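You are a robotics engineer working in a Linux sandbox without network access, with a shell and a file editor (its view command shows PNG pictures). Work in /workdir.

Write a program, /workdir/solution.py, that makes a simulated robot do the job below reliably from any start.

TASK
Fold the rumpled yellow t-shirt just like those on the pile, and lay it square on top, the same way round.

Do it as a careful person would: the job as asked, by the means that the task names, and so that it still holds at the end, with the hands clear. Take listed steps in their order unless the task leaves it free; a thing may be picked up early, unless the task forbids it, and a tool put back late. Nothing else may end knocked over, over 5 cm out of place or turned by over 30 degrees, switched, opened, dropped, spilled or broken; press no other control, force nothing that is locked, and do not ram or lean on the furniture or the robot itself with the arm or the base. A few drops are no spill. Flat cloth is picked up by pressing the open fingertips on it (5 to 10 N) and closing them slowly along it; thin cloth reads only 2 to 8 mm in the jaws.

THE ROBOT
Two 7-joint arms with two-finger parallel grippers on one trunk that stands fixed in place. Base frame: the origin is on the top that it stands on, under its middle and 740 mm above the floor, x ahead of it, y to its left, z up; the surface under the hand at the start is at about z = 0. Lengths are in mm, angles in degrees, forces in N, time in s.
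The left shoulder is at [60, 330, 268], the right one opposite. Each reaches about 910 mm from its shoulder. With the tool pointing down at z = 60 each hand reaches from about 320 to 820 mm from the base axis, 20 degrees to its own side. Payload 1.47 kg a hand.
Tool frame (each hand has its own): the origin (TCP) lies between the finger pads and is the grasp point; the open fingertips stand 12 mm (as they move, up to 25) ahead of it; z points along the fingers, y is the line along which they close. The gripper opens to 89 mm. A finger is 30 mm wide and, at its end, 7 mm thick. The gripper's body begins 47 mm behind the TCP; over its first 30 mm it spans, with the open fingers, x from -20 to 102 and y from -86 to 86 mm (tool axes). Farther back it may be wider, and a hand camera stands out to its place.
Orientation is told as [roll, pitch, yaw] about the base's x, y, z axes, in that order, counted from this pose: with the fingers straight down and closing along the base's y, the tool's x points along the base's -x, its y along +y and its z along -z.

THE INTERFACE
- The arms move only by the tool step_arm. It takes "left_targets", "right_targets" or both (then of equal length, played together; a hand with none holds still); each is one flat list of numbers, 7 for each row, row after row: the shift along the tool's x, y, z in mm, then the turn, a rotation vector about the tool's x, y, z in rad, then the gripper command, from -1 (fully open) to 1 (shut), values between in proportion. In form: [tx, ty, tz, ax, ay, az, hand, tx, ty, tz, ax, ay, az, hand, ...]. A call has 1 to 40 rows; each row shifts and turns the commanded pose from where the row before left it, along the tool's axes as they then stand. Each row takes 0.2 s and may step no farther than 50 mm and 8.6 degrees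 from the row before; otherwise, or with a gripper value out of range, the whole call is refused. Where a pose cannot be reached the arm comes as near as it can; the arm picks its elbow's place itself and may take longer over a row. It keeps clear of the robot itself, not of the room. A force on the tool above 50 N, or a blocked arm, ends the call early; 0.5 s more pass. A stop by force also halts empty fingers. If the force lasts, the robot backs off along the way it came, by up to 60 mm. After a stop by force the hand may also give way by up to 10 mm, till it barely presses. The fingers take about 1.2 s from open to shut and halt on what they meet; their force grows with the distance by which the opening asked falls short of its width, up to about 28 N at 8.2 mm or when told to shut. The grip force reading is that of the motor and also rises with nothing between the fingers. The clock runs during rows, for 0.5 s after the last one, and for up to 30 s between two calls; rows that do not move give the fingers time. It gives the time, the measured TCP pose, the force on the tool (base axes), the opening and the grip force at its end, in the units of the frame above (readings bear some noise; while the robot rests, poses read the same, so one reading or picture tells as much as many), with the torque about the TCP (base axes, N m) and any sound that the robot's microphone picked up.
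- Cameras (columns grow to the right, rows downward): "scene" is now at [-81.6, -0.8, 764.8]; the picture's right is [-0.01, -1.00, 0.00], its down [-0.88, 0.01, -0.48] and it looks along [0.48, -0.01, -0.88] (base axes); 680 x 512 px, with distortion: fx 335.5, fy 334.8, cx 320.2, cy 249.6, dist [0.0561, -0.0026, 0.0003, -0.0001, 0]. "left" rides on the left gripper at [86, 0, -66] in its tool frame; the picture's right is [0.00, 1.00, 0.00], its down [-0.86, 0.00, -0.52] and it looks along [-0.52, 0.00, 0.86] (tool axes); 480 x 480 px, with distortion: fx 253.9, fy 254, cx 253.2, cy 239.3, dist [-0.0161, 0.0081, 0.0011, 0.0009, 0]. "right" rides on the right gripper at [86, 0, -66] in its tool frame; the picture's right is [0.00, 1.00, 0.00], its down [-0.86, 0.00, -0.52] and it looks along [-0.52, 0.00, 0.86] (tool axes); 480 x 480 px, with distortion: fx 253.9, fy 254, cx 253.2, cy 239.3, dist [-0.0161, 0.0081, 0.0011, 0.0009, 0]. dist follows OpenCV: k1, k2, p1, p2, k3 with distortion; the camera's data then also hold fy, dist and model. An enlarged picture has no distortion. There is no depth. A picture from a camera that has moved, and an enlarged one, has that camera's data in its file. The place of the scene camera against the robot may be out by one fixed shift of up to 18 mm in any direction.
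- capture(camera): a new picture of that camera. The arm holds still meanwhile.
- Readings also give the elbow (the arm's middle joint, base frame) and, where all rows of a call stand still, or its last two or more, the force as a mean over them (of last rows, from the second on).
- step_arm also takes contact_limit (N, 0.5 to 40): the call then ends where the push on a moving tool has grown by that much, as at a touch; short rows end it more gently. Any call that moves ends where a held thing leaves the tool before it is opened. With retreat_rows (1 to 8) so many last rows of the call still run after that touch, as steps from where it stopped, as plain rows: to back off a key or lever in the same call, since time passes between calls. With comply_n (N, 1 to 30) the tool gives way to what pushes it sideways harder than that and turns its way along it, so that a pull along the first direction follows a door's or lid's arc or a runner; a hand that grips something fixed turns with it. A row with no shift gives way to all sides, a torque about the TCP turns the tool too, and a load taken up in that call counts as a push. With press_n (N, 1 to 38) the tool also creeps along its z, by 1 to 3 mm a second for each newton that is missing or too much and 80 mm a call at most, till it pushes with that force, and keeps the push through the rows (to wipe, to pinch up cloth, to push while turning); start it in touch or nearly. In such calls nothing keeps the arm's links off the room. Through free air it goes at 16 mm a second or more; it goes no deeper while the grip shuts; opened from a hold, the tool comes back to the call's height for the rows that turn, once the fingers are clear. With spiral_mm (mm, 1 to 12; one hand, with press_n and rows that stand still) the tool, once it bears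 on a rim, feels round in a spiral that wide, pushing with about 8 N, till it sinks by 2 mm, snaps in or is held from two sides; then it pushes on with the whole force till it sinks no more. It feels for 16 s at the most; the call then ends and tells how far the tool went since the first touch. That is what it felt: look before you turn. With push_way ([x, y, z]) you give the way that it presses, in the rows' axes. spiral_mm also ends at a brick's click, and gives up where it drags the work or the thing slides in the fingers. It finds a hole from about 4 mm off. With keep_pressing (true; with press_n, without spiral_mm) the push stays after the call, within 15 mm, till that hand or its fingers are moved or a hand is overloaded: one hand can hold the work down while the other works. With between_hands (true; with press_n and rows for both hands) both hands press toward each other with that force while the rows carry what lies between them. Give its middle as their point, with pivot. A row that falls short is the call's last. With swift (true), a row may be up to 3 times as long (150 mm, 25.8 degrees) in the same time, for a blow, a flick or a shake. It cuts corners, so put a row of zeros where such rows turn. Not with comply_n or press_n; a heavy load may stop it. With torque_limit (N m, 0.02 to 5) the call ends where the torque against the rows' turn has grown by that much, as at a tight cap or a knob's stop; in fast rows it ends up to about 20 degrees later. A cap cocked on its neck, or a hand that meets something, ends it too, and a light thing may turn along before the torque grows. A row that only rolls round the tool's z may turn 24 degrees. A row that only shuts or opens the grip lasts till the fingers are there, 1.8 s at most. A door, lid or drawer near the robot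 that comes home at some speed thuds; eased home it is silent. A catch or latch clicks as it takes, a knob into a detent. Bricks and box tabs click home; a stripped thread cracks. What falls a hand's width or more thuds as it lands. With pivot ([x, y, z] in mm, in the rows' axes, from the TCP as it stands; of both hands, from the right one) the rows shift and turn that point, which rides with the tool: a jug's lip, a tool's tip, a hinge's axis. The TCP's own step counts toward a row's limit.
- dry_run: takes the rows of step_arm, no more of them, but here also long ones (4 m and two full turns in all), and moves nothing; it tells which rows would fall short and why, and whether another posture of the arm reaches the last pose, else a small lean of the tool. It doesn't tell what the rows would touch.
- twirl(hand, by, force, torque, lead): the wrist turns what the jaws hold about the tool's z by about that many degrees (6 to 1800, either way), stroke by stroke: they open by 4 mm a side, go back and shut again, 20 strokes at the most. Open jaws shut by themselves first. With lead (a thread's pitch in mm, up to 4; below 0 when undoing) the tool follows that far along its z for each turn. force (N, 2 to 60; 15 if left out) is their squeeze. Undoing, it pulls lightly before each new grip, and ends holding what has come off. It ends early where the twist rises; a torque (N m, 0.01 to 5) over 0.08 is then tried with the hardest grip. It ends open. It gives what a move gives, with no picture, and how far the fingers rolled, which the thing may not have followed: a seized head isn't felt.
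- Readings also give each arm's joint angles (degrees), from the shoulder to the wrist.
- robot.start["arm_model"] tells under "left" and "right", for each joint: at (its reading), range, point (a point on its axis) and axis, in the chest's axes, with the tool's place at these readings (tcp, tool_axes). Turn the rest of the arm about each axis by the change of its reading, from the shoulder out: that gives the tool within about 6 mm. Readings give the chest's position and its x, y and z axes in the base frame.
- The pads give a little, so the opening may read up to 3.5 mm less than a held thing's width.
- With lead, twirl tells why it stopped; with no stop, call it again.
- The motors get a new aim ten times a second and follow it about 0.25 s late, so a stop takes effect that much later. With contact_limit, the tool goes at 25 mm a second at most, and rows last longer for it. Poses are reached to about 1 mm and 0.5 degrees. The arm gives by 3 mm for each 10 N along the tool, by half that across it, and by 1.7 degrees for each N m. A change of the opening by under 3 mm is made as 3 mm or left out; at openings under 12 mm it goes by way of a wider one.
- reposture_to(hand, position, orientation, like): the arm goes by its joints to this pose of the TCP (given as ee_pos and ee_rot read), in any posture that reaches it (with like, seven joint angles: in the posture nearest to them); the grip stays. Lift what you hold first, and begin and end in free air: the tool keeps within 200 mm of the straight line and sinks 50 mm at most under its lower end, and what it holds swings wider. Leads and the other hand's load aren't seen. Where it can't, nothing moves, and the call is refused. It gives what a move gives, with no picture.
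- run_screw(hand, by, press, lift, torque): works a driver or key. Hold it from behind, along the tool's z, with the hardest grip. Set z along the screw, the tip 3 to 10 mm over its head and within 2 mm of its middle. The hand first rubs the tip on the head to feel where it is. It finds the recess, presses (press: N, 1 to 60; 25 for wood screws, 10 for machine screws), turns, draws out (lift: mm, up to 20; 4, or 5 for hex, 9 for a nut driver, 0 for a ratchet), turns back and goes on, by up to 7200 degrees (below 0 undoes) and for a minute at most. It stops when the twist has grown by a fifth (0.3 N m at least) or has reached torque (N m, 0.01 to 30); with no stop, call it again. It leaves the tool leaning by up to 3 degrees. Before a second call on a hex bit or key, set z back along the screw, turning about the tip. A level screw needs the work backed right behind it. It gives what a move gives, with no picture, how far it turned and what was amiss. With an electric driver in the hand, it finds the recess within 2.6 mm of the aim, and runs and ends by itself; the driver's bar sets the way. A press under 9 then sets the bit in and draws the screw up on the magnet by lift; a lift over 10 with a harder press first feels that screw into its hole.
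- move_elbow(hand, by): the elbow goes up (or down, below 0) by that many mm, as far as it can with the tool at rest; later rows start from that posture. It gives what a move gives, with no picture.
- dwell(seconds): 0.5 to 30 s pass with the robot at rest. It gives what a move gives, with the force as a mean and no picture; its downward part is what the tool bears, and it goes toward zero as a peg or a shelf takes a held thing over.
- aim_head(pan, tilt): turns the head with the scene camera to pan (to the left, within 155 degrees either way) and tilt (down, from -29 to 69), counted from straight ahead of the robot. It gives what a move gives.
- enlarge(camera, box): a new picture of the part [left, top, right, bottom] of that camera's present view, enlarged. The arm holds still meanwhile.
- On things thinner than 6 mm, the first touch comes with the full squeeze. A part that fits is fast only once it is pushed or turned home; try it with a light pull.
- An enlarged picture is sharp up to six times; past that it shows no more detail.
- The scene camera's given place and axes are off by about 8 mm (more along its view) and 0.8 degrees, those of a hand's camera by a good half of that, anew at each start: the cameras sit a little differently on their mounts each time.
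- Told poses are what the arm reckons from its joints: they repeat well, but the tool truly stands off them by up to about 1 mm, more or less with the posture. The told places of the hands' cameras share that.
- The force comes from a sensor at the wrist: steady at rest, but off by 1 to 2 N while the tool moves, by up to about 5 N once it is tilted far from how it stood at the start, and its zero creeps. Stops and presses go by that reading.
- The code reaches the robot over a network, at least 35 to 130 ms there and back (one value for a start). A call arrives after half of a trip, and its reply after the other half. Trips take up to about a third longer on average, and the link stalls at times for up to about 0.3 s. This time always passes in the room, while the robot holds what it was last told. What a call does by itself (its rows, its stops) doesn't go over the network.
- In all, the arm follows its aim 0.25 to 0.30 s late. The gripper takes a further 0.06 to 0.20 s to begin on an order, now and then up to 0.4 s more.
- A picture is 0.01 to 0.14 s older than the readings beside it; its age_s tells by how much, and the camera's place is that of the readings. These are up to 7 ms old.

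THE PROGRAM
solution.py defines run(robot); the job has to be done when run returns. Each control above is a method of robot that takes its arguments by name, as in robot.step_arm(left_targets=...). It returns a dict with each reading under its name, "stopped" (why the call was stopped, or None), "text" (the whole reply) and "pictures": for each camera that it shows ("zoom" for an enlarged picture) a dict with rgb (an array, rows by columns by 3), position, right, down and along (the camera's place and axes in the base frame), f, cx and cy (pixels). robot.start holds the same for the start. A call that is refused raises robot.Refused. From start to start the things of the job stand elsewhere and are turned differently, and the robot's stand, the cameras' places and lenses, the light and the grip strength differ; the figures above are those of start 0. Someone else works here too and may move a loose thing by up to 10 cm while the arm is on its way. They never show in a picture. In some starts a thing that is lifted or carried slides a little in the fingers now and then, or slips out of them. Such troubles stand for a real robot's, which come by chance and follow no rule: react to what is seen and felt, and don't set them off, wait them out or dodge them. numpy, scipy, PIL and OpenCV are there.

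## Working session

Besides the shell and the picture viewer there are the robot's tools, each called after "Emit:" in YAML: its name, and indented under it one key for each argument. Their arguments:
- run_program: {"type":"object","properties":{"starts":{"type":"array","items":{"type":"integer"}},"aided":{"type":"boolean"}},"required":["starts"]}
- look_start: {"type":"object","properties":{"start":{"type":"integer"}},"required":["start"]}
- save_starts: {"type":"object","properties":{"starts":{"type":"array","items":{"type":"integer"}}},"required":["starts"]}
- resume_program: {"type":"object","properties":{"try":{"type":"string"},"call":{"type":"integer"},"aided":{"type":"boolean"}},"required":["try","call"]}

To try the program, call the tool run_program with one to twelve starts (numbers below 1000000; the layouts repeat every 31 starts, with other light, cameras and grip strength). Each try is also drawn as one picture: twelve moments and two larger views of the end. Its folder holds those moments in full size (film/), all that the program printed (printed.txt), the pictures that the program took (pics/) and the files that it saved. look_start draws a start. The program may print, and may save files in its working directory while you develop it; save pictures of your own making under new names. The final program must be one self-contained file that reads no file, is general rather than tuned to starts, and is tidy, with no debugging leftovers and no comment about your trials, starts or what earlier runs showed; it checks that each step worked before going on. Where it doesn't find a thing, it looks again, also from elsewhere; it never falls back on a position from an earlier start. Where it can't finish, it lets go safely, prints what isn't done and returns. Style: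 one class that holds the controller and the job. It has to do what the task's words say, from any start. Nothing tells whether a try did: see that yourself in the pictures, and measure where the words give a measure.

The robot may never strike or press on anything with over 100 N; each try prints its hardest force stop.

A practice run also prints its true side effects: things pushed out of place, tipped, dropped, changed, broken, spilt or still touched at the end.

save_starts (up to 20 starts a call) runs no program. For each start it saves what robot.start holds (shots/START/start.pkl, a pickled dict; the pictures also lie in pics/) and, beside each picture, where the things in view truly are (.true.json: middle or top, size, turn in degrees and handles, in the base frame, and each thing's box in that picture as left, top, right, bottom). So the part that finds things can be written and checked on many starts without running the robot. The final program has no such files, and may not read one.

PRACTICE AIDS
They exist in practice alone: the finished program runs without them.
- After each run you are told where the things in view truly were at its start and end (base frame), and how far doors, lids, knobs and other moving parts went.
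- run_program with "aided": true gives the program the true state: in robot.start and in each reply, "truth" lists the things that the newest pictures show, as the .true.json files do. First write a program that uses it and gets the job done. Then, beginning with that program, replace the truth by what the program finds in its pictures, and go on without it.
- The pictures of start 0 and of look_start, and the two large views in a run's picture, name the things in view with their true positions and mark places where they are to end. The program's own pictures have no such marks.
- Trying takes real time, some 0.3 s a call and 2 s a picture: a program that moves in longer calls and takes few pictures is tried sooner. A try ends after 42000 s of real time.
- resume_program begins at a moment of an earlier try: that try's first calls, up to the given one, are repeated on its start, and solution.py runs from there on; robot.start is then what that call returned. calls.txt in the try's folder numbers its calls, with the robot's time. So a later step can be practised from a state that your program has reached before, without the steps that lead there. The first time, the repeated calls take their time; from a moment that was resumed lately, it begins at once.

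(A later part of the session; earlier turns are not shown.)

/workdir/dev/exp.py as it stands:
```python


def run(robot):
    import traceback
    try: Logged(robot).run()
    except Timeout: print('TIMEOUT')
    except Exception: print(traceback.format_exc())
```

```bash
cd /workdir/dev; ls; wc -l core.py job.py log.py exp.py; cat core.py
```

```text
base.py
col.py
core.py
core_v1.py
core_v2.py
core_v3.py
core_v4.py
e1.py
e2.py
e3.py
e4.py
ed.py
exp.py
fit2.py
g1.py
g2.py
g3.py
g4.py
g5.py
g6.py
geo.py
h1.py
h2.py
h3.py
h4.py
h5.py
half.npy
job.py
job_v1.py
job_v3.py
job_v4.py
k1.py
kin.py
layouts.pkl
ld.py
log.py
m2.py
maps.py
mk5.py
mklay.py
mkprobe.py
mkprobe2.py
mkres.py
mock.py
mock2.py
mockres.py
mont.py
p1.py
part5.py
pics.py
probe2.pkl
show.py
t1.py
t2.py
t3.py
t4.py
vis.py
x1.py
x2.py
x3.py
  626 core.py
  720 job.py
   33 log.py
    7 exp.py
 1386 total
"""Spread out a rumpled t-shirt, fold it like those on the pile and lay it on top."""
import itertools

import cv2
import numpy as np
from scipy import ndimage, optimize
from scipy.spatial.transform import Rotation

HANDS = ("left", "right")
OTHER = {"left": "right", "right": "left"}
SIDE = {"left": 1, "right": -1}
SHOULDER = {"left": np.array([60.0, 330.0]), "right": np.array([60.0, -330.0])}
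SHOULDER_Z = 268.0
SHOULDER_MARGIN = 25.0      # the robot keeps this much more room round an upper arm than it fills
OPEN = 88.8                 # widest opening of the jaws
TIP = 24.5                  # how far nearly shut fingertips stand ahead of the TCP
TWIST = 150.0               # how far a wrist may be wound either way
CELL = 2.0                  # size of a cell in the plan views of the table
PLAN_CORNER = np.array([-100.0, -800.0])
PLAN_SHAPE = (550, 800)
HEAD_TILT = 52.0
HAND_CAMERA = np.array([86.0, 0.0, -66.0])
PINCH = 50.0                # opening at which the fingertips are set on cloth
FIRM_GRIP = 2.2             # the least opening at which the jaws hold both layers of the shirt
DRAW = 330.0                # how far one hand drags the shirt to lay its lower end out
SWAP_RUN = 330.0            # how far the hem is dragged when it is only put down
GRIPS = 11                  # how often the shirt is held up before it is taken afresh
ATTEMPTS = 10
LAST_START = 700.0          # the time after which no new attempt is begun

# The flat shirt, as (from the hem towards the collar, to the left of its middle line).
SHIRT_SIDE = np.array([[0, 159], [258, 160], [255, 200], [338, 253], [392, 138], [427, 62], [440, 50]], float)
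SHIRT = np.vstack([SHIRT_SIDE, [[421, 0]], SHIRT_SIDE[::-1] * [1, -1]])
SHIRT_DROP = 450.0          # how far it hangs under the hands when held by its hem
SLEEVE = 320.0              # from the hem to where a sleeve is pinched
DAISY = 278.0               # from the hem to the daisy's middle
DAISY_AREA = 6200.0
SIDE_CREASE = 86.0          # from the middle line to a folded side
CREASE_ENDS = (14.0, 392.0)
CROSS_CREASE = 203.0        # from the hem to the last crease
CROSS_GRIP = 33.0           # how far inside the folded sides that crease is pinched

# A folded shirt: its whole size, that of its flat top, and where the daisy is on it.
PILE_SIZE = (229.0, 189.0)
FOLDED_SIZE = (216.0, 175.0)
DAISY_OFFSET = 46.0
PILE_TOP = 55.0
FOLDED_HEIGHT = 18.0
# The fingertips' way as they draw the doubled shirt over the pile: ahead of its middle, over its top, share of the lean.
LANDING = ((135, 180, 0), (60, 140, 0.1), (-35, 62, 0.55), (-92, 20, 1))
FOLDED_OUTLINE = np.array([[-0.5, -0.5], [0.43, -0.5], [0.5, -0.3], [0.5, 0.3], [0.43, 0.5], [-0.5, 0.5]])


def unit(degrees):
    a = np.radians(degrees)
    return np.stack([np.cos(a), np.sin(a)], -1)


def bearing(v):
    v = np.asarray(v, float)
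    return np.degrees(np.arctan2(v[..., 1], v[..., 0]))


def wrap(degrees):
    return (degrees + 180.0) % 360.0 - 180.0


def length(v):
    return np.linalg.norm(v, axis=-1)


def at_height(points, z):
    points = np.asarray(points, float)
    return np.concatenate([points, np.broadcast_to(z, points.shape[:-1])[..., None]], -1)


def placed(points, origin, direction):
    """Points given as (ahead, to the left) in a frame at origin that faces direction."""
    points = np.asarray(points, float)
    return origin + points[..., :1] * unit(direction) + points[..., 1:] * unit(direction + 90)


def local(points, origin, direction):
    """The reverse of placed."""
    return placed(np.asarray(points, float) - origin, 0, -direction)


def rim_points(polygon, spacing):
    """Evenly spaced points along a clockwise polygon, and the outward direction at each."""
    sides = np.roll(polygon, -1, 0) - polygon
    ends = np.cumsum(length(sides))
    way = np.arange(spacing / 2, ends[-1], spacing)
    side = np.searchsorted(ends, way)
    return polygon[side] + sides[side] * (1 - (ends[side] - way) / length(sides)[side])[:, None], bearing(sides)[side] + 90


def cover(polygon):
    """Points that leave no large part of a polygon out."""
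    polygon = np.asarray(polygon, float)
    rim = np.vstack([polygon, rim_points(polygon, 80)[0]])
    return np.vstack([rim, 0.4 * rim[::3] + 0.6 * rim.mean(0)])


class GiveUp(Exception):
    """The job cannot go on."""


class Lost(Exception):
    """A step did not work; the shirt has to be taken up afresh."""


class ShirtFolder:
    def __init__(self, robot):
        self.robot = robot
        self.reading = robot.start
        self.pose = {}
        self.command = {}
        self.camera_error = np.zeros(6)
        self.scene = robot.start["pictures"]["scene"]
        cells = np.stack(np.indices(PLAN_SHAPE), -1)
        self.grid = PLAN_CORNER + CELL * cells
        self.table = None
        self.pile = None
        self.outward = {}
        self.room = self.clear = None
        self.ease, self.aloft = {}, {}
        self.from_pile = None
        self.stage = None
        self.wood = None
        self.way = 1
        self.over_pile = False

    def note(self, *words):
        pass

    # ------------------------------------------------------------------ arms
    # A pose is [x, y, z, heading, lean x, lean y, opening]. The heading is the
    # side that the hand's camera is on, the jaws close across it, and the lean
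    # is how far the fingers point away from straight down.

    @staticmethod
    def reach_lean(hand, poses):
        """The lean along the arm that has to be added so that the wrist is neither too far nor too near."""
        offset = poses[..., :2] - SHOULDER[hand]
        radius = length(offset)
        along = offset / radius[..., None]
        angles = np.arange(-60.0, 80.0, 0.25)
        sine, cosine = np.sin(np.radians(angles)), np.cos(np.radians(angles))
        out = radius[..., None] - 247 * sine - 76 * cosine
        wrist = np.hypot(out, poses[..., 2:3] - SHOULDER_Z + 247 * cosine - 76 * sine)
        least = angles[np.argmin(np.maximum(wrist, 628), -1)]
        most = np.clip(np.minimum(0.45 * (radius - 195), 0.28 * (radius - 195)), -35, 90)
        asked = (poses[..., 4:6] * along).sum(-1)
        return along * (np.clip(asked, least, most) - asked)[..., None]

    def attitude(self, hand, poses):
        lean = np.radians(poses[:, 4:6] + self.reach_lean(hand, poses))
        tilt = Rotation.from_rotvec(np.c_[lean[:, 1], -lean[:, 0], np.zeros(len(lean))])
        return tilt * Rotation.from_euler("z", poses[:, 3], degrees=True) * Rotation.from_euler("x", np.pi)

    def measured(self, hand):
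        turn = Rotation.from_euler("xyz", self.reading[hand + "_ee_rot"], degrees=True)
        return np.array(self.reading[hand + "_ee_pos"], float), turn * Rotation.from_euler("y", np.pi)

    def adopt(self, hand):
        """Take the measured pose for the commanded one."""
        position, turn = self.measured(hand)
        fingers = turn.apply([0, 0, 1])
        lean = unit(bearing(fingers)) * np.degrees(np.arccos(np.clip(-fingers[2], -1, 1)))
        upright = Rotation.from_rotvec(np.radians([-lean[1], lean[0], 0])) * turn
        arm = bearing(position[:2] - SHOULDER[hand])
        guess = self.pose[hand][3] if hand in self.pose else arm + SIDE[hand] * self.reading[hand + "_joint angles"][6]
        heading = guess + wrap(bearing(upright.apply([1, 0, 0])) - guess)
        last = self.pose.get(hand, np.r_[position, heading, lean, OPEN])
        added = self.reach_lean(hand, np.r_[position, last[3:]])
        self.pose[hand] = np.r_[position, heading, lean - added, last[6]]
        self.command[hand] = position, turn

    def goal(self, hand, xy=None, z=None, heading=None, lean=None, opening=None, start=None):
        """The hand's present pose (or start) with some parts changed."""
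        pose = np.array(self.pose[hand] if start is None else start)
        for part, value in ((np.s_[:2], xy), (2, z), (3, heading), (np.s_[4:6], lean), (6, opening)):
            if value is not None:
                pose[part] = value
        return pose

    def sample(self, paths, steps):
        """Cut paths of equally many poses into rows that step no farther than allowed."""
        rows = {hand: [] for hand in paths}
        for leg, step in enumerate(np.broadcast_to(steps, len(next(iter(paths.values()))))):
            turn = np.radians(min(8.2 * max(step, 46) / 46, 24))
            share = np.linspace(0, 1, 41)[:, None]
            ends = {hand: (path[leg - 1] if leg else self.pose[hand], path[leg]) for hand, path in paths.items()}
            cost = np.full(40, 1e-6)
            for hand, (a, b) in ends.items():
                poses = a + share * (b - a)
                turns = self.attitude(hand, poses)
                cost = np.maximum(cost, length(np.diff(poses[:, :3], axis=0)) / step)
                cost = np.maximum(cost, (turns[:-1].inv() * turns[1:]).magnitude() / turn)
            total = np.r_[0, np.cumsum(cost)]
            count = int(np.ceil(total[-1] - 1e-3)) or 1
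            share = np.interp(np.arange(1, count + 1) / count * total[-1], total, share[:, 0])[:, None]
            for hand, (a, b) in ends.items():
                rows[hand].extend(a + share * (b - a))
        return {hand: np.array(poses) for hand, poses in rows.items()}

    def targets(self, hand, poses):
        position, turn = self.command[hand]
        turns = Rotation.concatenate([turn, self.attitude(hand, poses)])
        back = turns[:-1].inv()
        shifts = back.apply(np.diff(np.vstack([position, poses[:, :3]]), axis=0))
        grip = np.clip(1 - 2 * poses[:, 6] / OPEN, -1, 1)
        return np.c_[shifts, (back * turns[1:]).as_rotvec(), grip].ravel().tolist()

    def move(self, paths, steps=46, **options):
        """Move the hands through their poses, together. Returns why the move stopped, or None.

        The steps are the length of a row, for all legs of the paths or for each.
        """
        rows = self.sample({hand: np.atleast_2d(path) for hand, path in paths.items()}, steps)
        if np.max(steps) > 46:
            options["swift"] = True
        for first in range(0, len(next(iter(rows.values()))), 40):
            part = {hand: poses[first:first + 40] for hand, poses in rows.items()}
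            self.reading = self.robot.step_arm(
                **{hand + "_targets": self.targets(hand, poses) for hand, poses in part.items()}, **options)
            stopped = self.reading["stopped"]
            for hand, poses in part.items():
                self.pose[hand] = poses[-1].copy()
                self.command[hand] = poses[-1, :3].copy(), self.attitude(hand, poses[-1:])[0]
                position, turn = self.measured(hand)
                miss = length(position - poses[-1, :3])
                twist = np.degrees((turn.inv() * self.command[hand][1]).magnitude())
                pushed = length(self.force(hand)) > 4
                if stopped or "press_n" in options or miss > (12 if pushed else 2) or twist > 3:
                    self.adopt(hand)
            self.note("move", part, options)
            if stopped:
                return stopped
        return None

    def travel(self, paths, steps=46, tolerance=15):
        """A move that has to arrive."""
        ends = {hand: np.atleast_2d(path)[-1] for hand, path in paths.items()}
        stopped = self.move(paths, steps)
        if stopped or any(length(self.measured(hand)[0] - end[:3]) > tolerance for hand, end in ends.items()):
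            raise Lost(stopped or "a hand did not get to its place")

    def force(self, hand):
        return np.array(self.reading[hand + "_wrist_force"], float)

    def holds(self, hand):
        return self.pose[hand][6] < 1 and self.reading[hand + "_gripper_width"] > 0.7

    def parked(self, hand):
        return np.array([370, 340 * SIDE[hand], 330, 0, 0, 0, 50.0])

    def set_posture(self, hand):
        """Bring the arm to its parking place with the elbow up and the wrist unwound."""
        try:
            self.reading = self.robot.reposture_to(hand=hand, position=self.parked(hand)[:3].tolist(),
                                                   orientation=[0, 0, 180], like=[0, -31, 0, 129, 0, 82, 0])
        except self.robot.Refused as refusal:
            self.note("refused", refusal)
            self.adopt(hand)
            self.move({hand: self.parked(hand)})
        else:
            self.pose[hand] = self.goal(hand, opening=self.reading[hand + "_gripper_width"], start=self.parked(hand))
            self.adopt(hand)

    @staticmethod
    def twist(hand, pose):
        """How far the wrist is wound from its middle."""
        return pose[3] - bearing(pose[:2] - SHOULDER[hand])

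    # --------------------------------------------------------------- cameras

    def project(self, picture, points, error=None):
        """Where points of the base frame show in a picture; its camera's error is the scene camera's unless given."""
        error = self.camera_error if error is None else error
        axes = np.array([picture["right"], picture["down"], picture["along"]], float)
        axes = axes @ Rotation.from_rotvec(error[3:]).as_matrix().T
        seen = (np.asarray(points, float) - picture["position"] - error[:3]) @ axes.T
        depth = np.maximum(seen[..., 2], 1.0)
        x, y = np.clip(seen[..., 0] / depth, -1.8, 1.8), np.clip(seen[..., 1] / depth, -1.8, 1.8)
        if picture.get("dist") is not None:
            k1, k2, p1, p2, k3 = picture["dist"]
            r = x * x + y * y
            gain = 1 + r * (k1 + r * (k2 + r * k3))
            x, y = (x * gain + 2 * p1 * x * y + p2 * (r + 2 * x * x),
                    y * gain + 2 * p2 * x * y + p1 * (r + 2 * y * y))
        return np.stack([picture["f"] * x + picture["cx"], picture.get("fy", picture["f"]) * y + picture["cy"]], -1)

    def resample(self, picture, points, error=None):
        pixels = self.project(picture, points, error).astype(np.float32)
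        return cv2.remap(picture["rgb"], pixels[..., 0], pixels[..., 1], cv2.INTER_LINEAR)

    def capture(self):
        self.scene = self.robot.capture(camera="scene")["pictures"]["scene"]
        return self.scene

    def aim(self, pan):
        self.reading = self.robot.aim_head(pan=pan, tilt=HEAD_TILT)
        return self.capture()

    def zoom(self, points):
        """An enlarged picture that takes in these points."""
        pixels = self.project(self.scene, points).reshape(-1, 2)
        size = np.array(self.scene["rgb"].shape[1::-1])
< truncated lines 377-442 >
...re, points[row + 24, column + 26])

    def calibrate(self):
        """Show the fingertips to the scene camera and correct its place and aim by them."""
        sights = []
        for x, y, z in ((420, 230, 150), (325, 125, 140), (430, 90, 130)):
            poses = {}
            for hand in HANDS:
                position = np.array([x, y * SIDE[hand], z], float)
                ray = position - self.scene["position"]
                ray /= length(ray)
                inward = np.r_[unit(-70 * SIDE[hand]), 0.0]
                fingers = inward - ray * (inward @ ray)
                fingers /= length(fingers)
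                lean = unit(bearing(fingers)) * np.degrees(np.arccos(-fingers[2]))
                upright = Rotation.from_rotvec(np.radians([-lean[1], lean[0], 0]))
                heading = wrap(2 * bearing(upright.apply(np.cross(ray, fingers)))) / 2
                poses[hand] = np.r_[position, heading, lean, 0]
            self.move(poses, 110)
            picture = self.zoom([poses[hand][:3] + [d, d, 0] for hand in HANDS for d in (-90, 90)])
            sights += [(picture, *sight) for hand in HANDS if (sight := self.find_fingertips(hand, picture))]
        if len(sights) < 2:
            raise GiveUp("the scene camera does not show the fingertips")
        spread = np.r_[10, 10, 12, np.radians([0.6, 0.6, 0.6])]

        def misfit(scaled):
            errors = [(self.project(picture, tip, scaled * spread) - pixel) * 800 / picture["f"]
                      for picture, tip, pixel in sights]
            return np.r_[np.ravel(errors), scaled]

        fit = optimize.least_squares(misfit, np.zeros(6), loss="soft_l1", f_scale=2)
        self.camera_error = fit.x * spread
        self.note("calibration", np.round(fit.fun, 1), np.round(self.camera_error, 3))

    # ---------------------------------------------------------------- seeing

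    @staticmethod
    def hues(rgb):
        """How much redder than green and how much greener than blue each pixel is, and its brightness."""
        light = np.log(cv2.GaussianBlur(rgb.astype(np.float32), (0, 0), 0.7) + 4)
        return light[..., 0] - light[..., 1], light[..., 1] - light[..., 2], light.max(-1)

    def wood_colour(self, rgb, where):
        """The hues of the table top in a part of a plan view."""
        red, green, light = self.hues(rgb)
        bare = where & (green - 0.5 * red < 0.4) & (red > 0.05) & (light > 3.8)
        return np.array([np.median(layer[bare if bare.any() else where]) for layer in (red, green, light)])

    def colours(self, rgb, wood=None):
        """Masks of the yellow cloth and of the daisy's white petals and red middle."""
        red, green, light = self.hues(rgb)
        wood_red, wood_green, wood_light = self.wood if wood is None else wood
        glare = np.maximum(light - 5.42, 0)
        red, green, light = red - wood_red, green - wood_green, light - wood_light
        yellow = (green - 0.5 * red > np.maximum(0.2 - 0.27 * light, 0.08) - glare) & (light > -1.7)
        white = (red + green < -0.3 * (wood_red + wood_green)) & (light > -0.6)
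        heart = (red - green > 0.35) & (red > 0.12) & (light > -0.7)
        return yellow, white, heart

    def find_table(self, picture):
        """Learn the table top's colour and find the straight edges where it ends against the darker floor."""
        plan = self.plan_view(picture, 0)
        self.wood = self.wood_colour(plan, length(self.grid - [300, 0]) < 260)
        red, green, light = (cv2.GaussianBlur(layer - mean, (0, 0), 1.5)
                             for layer, mean in zip(self.hues(plan), self.wood))
        wood = (np.abs(red - 0.5 * green) < 0.09) & (np.abs(green) < 0.2) & (light > -0.9)
        wood = cv2.morphologyEx(wood.astype(np.uint8), cv2.MORPH_OPEN, np.ones((7, 7), np.uint8))
        floor = (red - 0.5 * green > 0.12) | (light < -1.0)
        rim = (cv2.dilate(wood, np.ones((3, 3), np.uint8)) > wood) & (ndimage.distance_transform_edt(~floor) < 5)
        smooth = cv2.GaussianBlur(wood.astype(np.float32), (0, 0), 3)
        outward = bearing(-np.stack(np.gradient(smooth), -1)[rim])
        points = self.grid[rim] - [250, 0]

        def edge(direction):
            offsets = points[np.abs(wrap(outward - direction)) < 15] @ unit(direction)
            counts = np.convolve(np.bincount((offsets[offsets > 150] / 3).astype(int), minlength=3), [1, 1, 1], "same")
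            return counts.max(), 3 * np.argmax(counts) + 1.5

        turn = max(np.arange(0, 90, 0.5), key=lambda a: sum(edge(a + 90 * k)[0] for k in range(4)))
        self.table = np.full(PLAN_SHAPE, 500.0)
        for direction in turn + 90 * np.arange(4):
            support, offset = edge(direction)
            self.note("edge", direction, support, offset)
            if support * CELL > 120:
                self.table = np.minimum(self.table, offset - (self.grid - [250, 0]) @ unit(direction))
        if self.table.min() == 500:
            raise GiveUp("the table's edges are not in sight")

    def pile_outline(self, pile):
        """The outline of the pile as the scene camera sees it against the level of its top."""
        x, y, direction, height = pile
        corners = placed(FOLDED_OUTLINE * FOLDED_SIZE, np.array([x, y]), direction)
        return self.hull(np.vstack([corners, self.shadow(at_height(corners, 8.0), height)]))

    def find_daisies(self, white, heart):
        labels, _ = ndimage.label(heart & (self.table > 0))
        found = []
        for label in np.flatnonzero(np.bincount(labels.ravel())[1:] * CELL ** 2 > 300) + 1:
            daisy = self.grid[labels == label].mean(0)
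            if self.lookup(white, daisy + 30 * unit(np.arange(0, 360, 10))).mean() > 0.7:
                found.append(daisy)
        return found

    def find_pile(self, picture, height):
        """The pile as [x, y, direction of the collar, height], or None. Once known, it is sought near its place."""
        yellow, white, heart = self.colours(self.plan_view(picture, height))
        best, best_quality = None, 0.45
        for daisy in self.find_daisies(white, heart):
            if self.pile is not None and length(daisy - placed([-DAISY_OFFSET, 0], self.pile[:2], self.pile[2])) > 140:
                continue
            cloth = cv2.GaussianBlur((yellow | (length(self.grid - daisy) < 56)).astype(np.float32), (0, 0), 1.2)

            def contrast(place, margin):
                outline = self.pile_outline(np.r_[place, height])
                rim, outward = rim_points(outline[::-1], 8)
                across = margin * unit(outward)
                step = self.lookup(cloth, rim - across) - self.lookup(cloth, rim + across)
                return step.mean() - 0.01 * length(placed([-DAISY_OFFSET, 0], place[:2], place[2]) - daisy)

            place = max((np.r_[daisy + DAISY_OFFSET * unit(a), a] for a in range(0, 360, 5)),
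                        key=lambda guess: contrast(guess, 9))
            for margin in (7, 4):
                place = optimize.minimize(lambda guess: -contrast(guess, margin), place, method="Nelder-Mead", options={
                    "initial_simplex": place + np.vstack([np.zeros(3), np.diag([4, 4, 3])]),
                    "xatol": 0.4, "fatol": 0.002}).x
            quality = contrast(place, 10)
            self.note("pile", np.round(place, 1), round(quality, 2), "daisy", daisy.round())
            if quality > best_quality:
                best, best_quality = np.r_[place, height], quality
        return best

    def arm_balls(self, hand, pose):
        """Balls [x, y, z, radius] that roughly fill the arm and hand at a pose, the elbow being up."""
        frame = self.attitude(hand, pose[None])[0].as_matrix()
        jaw = pose[6] / 2
        parts = np.array([[0, jaw, 5, 18], [0, -jaw, 5, 18], [0, jaw / 2 + 28, -45, 28], [0, -jaw / 2 - 28, -45, 28],
                          [0, 0, -80, 42], [0, 0, -130, 44], [0, 0, -185, 46], [0, 0, -247, 52],
                          [88, 0, -70, 24], [60, 0, -110, 16], [-50, 0, -120, 26]], float)
        parts[:, :3] = pose[:3] + parts[:, :3] @ frame.T
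        shoulder = np.r_[SHOULDER[hand], SHOULDER_Z]
        along = np.r_[unit(bearing(parts[7, :2] - SHOULDER[hand])), 0]
        wrist = parts[7, :3] - 76 * np.cross(np.cross(frame[:, 2], along), frame[:, 2])
        span = np.clip(length(wrist - shoulder), 60, 648)
        rise = np.arctan2(wrist[2] - SHOULDER_Z, (wrist - shoulder) @ along)
        rise += np.arccos((298 ** 2 + span ** 2 - 351 ** 2) / (2 * 298 * span))
        elbow = shoulder + 298 * (np.cos(rise) * along + [0, 0, np.sin(rise)])
        links = [np.c_[np.linspace(a, b, 5), np.full(5, radius)] for a, b, radius in
                 ((wrist, elbow, 56), (elbow, shoulder, 66), (shoulder, shoulder * [1, 1, 0], 72))]
        return np.vstack([parts, *links])

    def clearance(self, left, right):
        """For each stage of the arms' balls, the least gap between them, or to the post, pile or table."""
        gaps = length(left[:, :, None, :3] - right[:, None, :, :3]) - left[:, :, None, 3] - right[:, None, :, 3]
        gaps[:, 16:] -= SHOULDER_MARGIN
        gaps[:, :, 16:] -= SHOULDER_MARGIN
        bodies = np.concatenate(np.broadcast_arrays(left[:, 2:12], right[:, 2:12]), 1)
        from_post = length(bodies[..., :2] - [20, 0]) - 55
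        from_pile = np.maximum(self.lookup(self.from_pile, bodies[..., :2]), bodies[..., 2] - self.pile[3])
        from_things = np.minimum.reduce([from_post, from_pile, bodies[..., 2] + 12])
        return np.minimum(gaps.min((1, 2)), (from_things - bodies[..., 3]).min(1))

    def hidden(self, z=4.0):
        """The part of the level at height z that the arms hide from the scene camera."""
        mask = np.zeros(PLAN_SHAPE, np.uint8)
        eye = self.scene["position"][2]
        for hand in HANDS:
            balls = self.arm_balls(hand, self.pose[hand])
            for ball in balls[balls[:, 2] < eye - 150]:
                centre = self.shadow(ball[:3], z)
                slant = length(ball[:3] - self.scene["position"]) / (eye - ball[2])
                radius = (ball[3] + 6) * (eye - z) / (eye - ball[2]) / CELL
                axes = int(radius * slant), int(radius)
                angle = 90 - bearing(centre - self.scene["position"][:2])
                cv2.ellipse(mask, tuple(int(c) for c in (centre - PLAN_CORNER)[::-1] / CELL), axes, angle, 0, 360, 1, -1)
        return mask > 0

    def pile_shadow(self, z, margin):
        outline = self.shadow(at_height(self.pile_outline(self.pile), self.pile[3]), z)
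        return self.inside_by(self.fill(outline)) > -margin

    def see_shirt(self, picture):
        """Masks of the shirt on the table and of what shows of its daisy."""
        yellow, white, heart = self.colours(self.plan_view(picture))
        allowed = (self.table > -40) & ~self.pile_shadow(4.0, 10)
        yellow = self.despeckled(yellow & allowed)
        daisy = self.hugged((white | heart) & allowed & ~self.hidden(), yellow)
        cloth = cv2.morphologyEx((yellow | daisy).astype(np.uint8), cv2.MORPH_CLOSE, np.ones((5, 5), np.uint8)) > 0
        cloth = ndimage.binary_fill_holes(self.largest(cloth))
        return cloth, daisy & cloth

    def outline(self, mask):
        contours, _ = cv2.findContours(mask.astype(np.uint8), cv2.RETR_EXTERNAL, cv2.CHAIN_APPROX_NONE)
        return PLAN_CORNER + CELL * max(contours, key=len)[:, 0, ::-1]

    def tips(self, mask, radius=44):
        """Corners that stick out of a mask, as (point, outward direction, angle), sharpest first."""
        reach = int(radius / CELL)
        offsets = np.indices((2 * reach + 1,) * 2) - reach
        disc = (np.hypot(*offsets) <= reach).astype(np.float32)
        layers = [cv2.filter2D(mask.astype(np.float32), -1, disc * k / disc.sum()) for k in (1, *offsets)]
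        rim = self.outline(mask)
        share, *pull = (self.lookup(layer, rim) for layer in layers)
        found = []
        for i in np.argsort(share):
            if share[i] < 0.42 and all(length(rim[i] - tip[0]) > 50 for tip in found):
                found.append((rim[i], bearing([-pull[0][i], -pull[1][i]]), 360 * share[i]))
        return found

    def match_shirt(self, cloth, frame):
        """Fit the flat shirt's sides, shoulders and collar to the cloth's edge, starting from a frame.

        Returns [x, y, direction] of the hem's middle and the share of those edges that is matched.
        """
        depth, seen = self.inside_by(cloth), ~self.hidden() & ~self.pile_shadow(4.0, 14)
        rim, outward = rim_points(SHIRT, 10)
        steady = (rim[:, 0] > 380) | ((rim[:, 0] > 60) & (rim[:, 0] < 230))
        rim, outward = rim[steady], outward[steady]

        def score(frames):
            origin, direction = frames[..., None, :2], frames[..., None, 2]
            points, across = placed(rim, origin, direction), 6 * unit(outward + direction)
            inner, outer = self.lookup(depth, points - across), self.lookup(depth, points + across)
            along = np.clip(1.1 - np.abs(inner + outer) / 44, 0, 1) * (inner - outer > 7)
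            return (along * self.lookup(seen, points)).mean(-1)

        frames = np.array([np.r_[placed([x, y], frame[:2], frame[2]), frame[2] + a]
                           for x in range(-75, 31, 15) for y in range(-30, 31, 15) for a in range(-9, 10, 3)])
        frames = frames[np.argsort(-score(frames))[:10]]
        nudges = np.indices((3, 3, 3)).reshape(3, -1).T - 1
        for size in (8, 4, 4, 2, 1):
            middles = placed([300, 0], frames[:, :2], frames[:, 2])[:, None] + size * nudges[:, :2]
            directions = frames[:, 2:] + 0.25 * size * nudges[:, 2]
            trials = np.dstack([placed([-300, 0], middles, directions), directions])
            scores = score(trials)
            frames = trials[np.arange(len(frames)), scores.argmax(1)]
        return frames[scores.max(1).argmax()], scores.max()

    def see_hanging(self):
        """How far the shirt hangs under the hands, and whether its daisy faces the robot."""
        a, b = (self.pose[hand][:3] for hand in HANDS)
        along, heights = np.meshgrid(np.arange(-120, length(b - a) + 120, CELL), np.arange(a[2] + 70, -150, -CELL))
        points = at_height(a[:2] + along[..., None] * unit(bearing(b - a)), heights)
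        picture = self.zoom(points[::10, ::10])
        yellow, _, _ = self.colours(self.resample(picture, points))
        yellow &= self.lookup(self.pile_shadow(0.0, 12), self.shadow(points, 0.0)) < 0.5
        cloth = self.largest(self.despeckled(yellow & (heights < a[2])))
        if cloth.sum() * CELL ** 2 < 8000:
            raise Lost("the shirt does not hang from the hands")
        middle = (np.abs(along - length(b - a) / 2) < 110) & (heights < a[2] - 140)
        radius = self.inside_by(self.hugged(~yellow & middle, cloth)).max()
        self.note("hanging", round(length(b - a)), a[2] - heights[cloth].min(), radius)
        return a[2] - heights[cloth].min(), radius > 29
```

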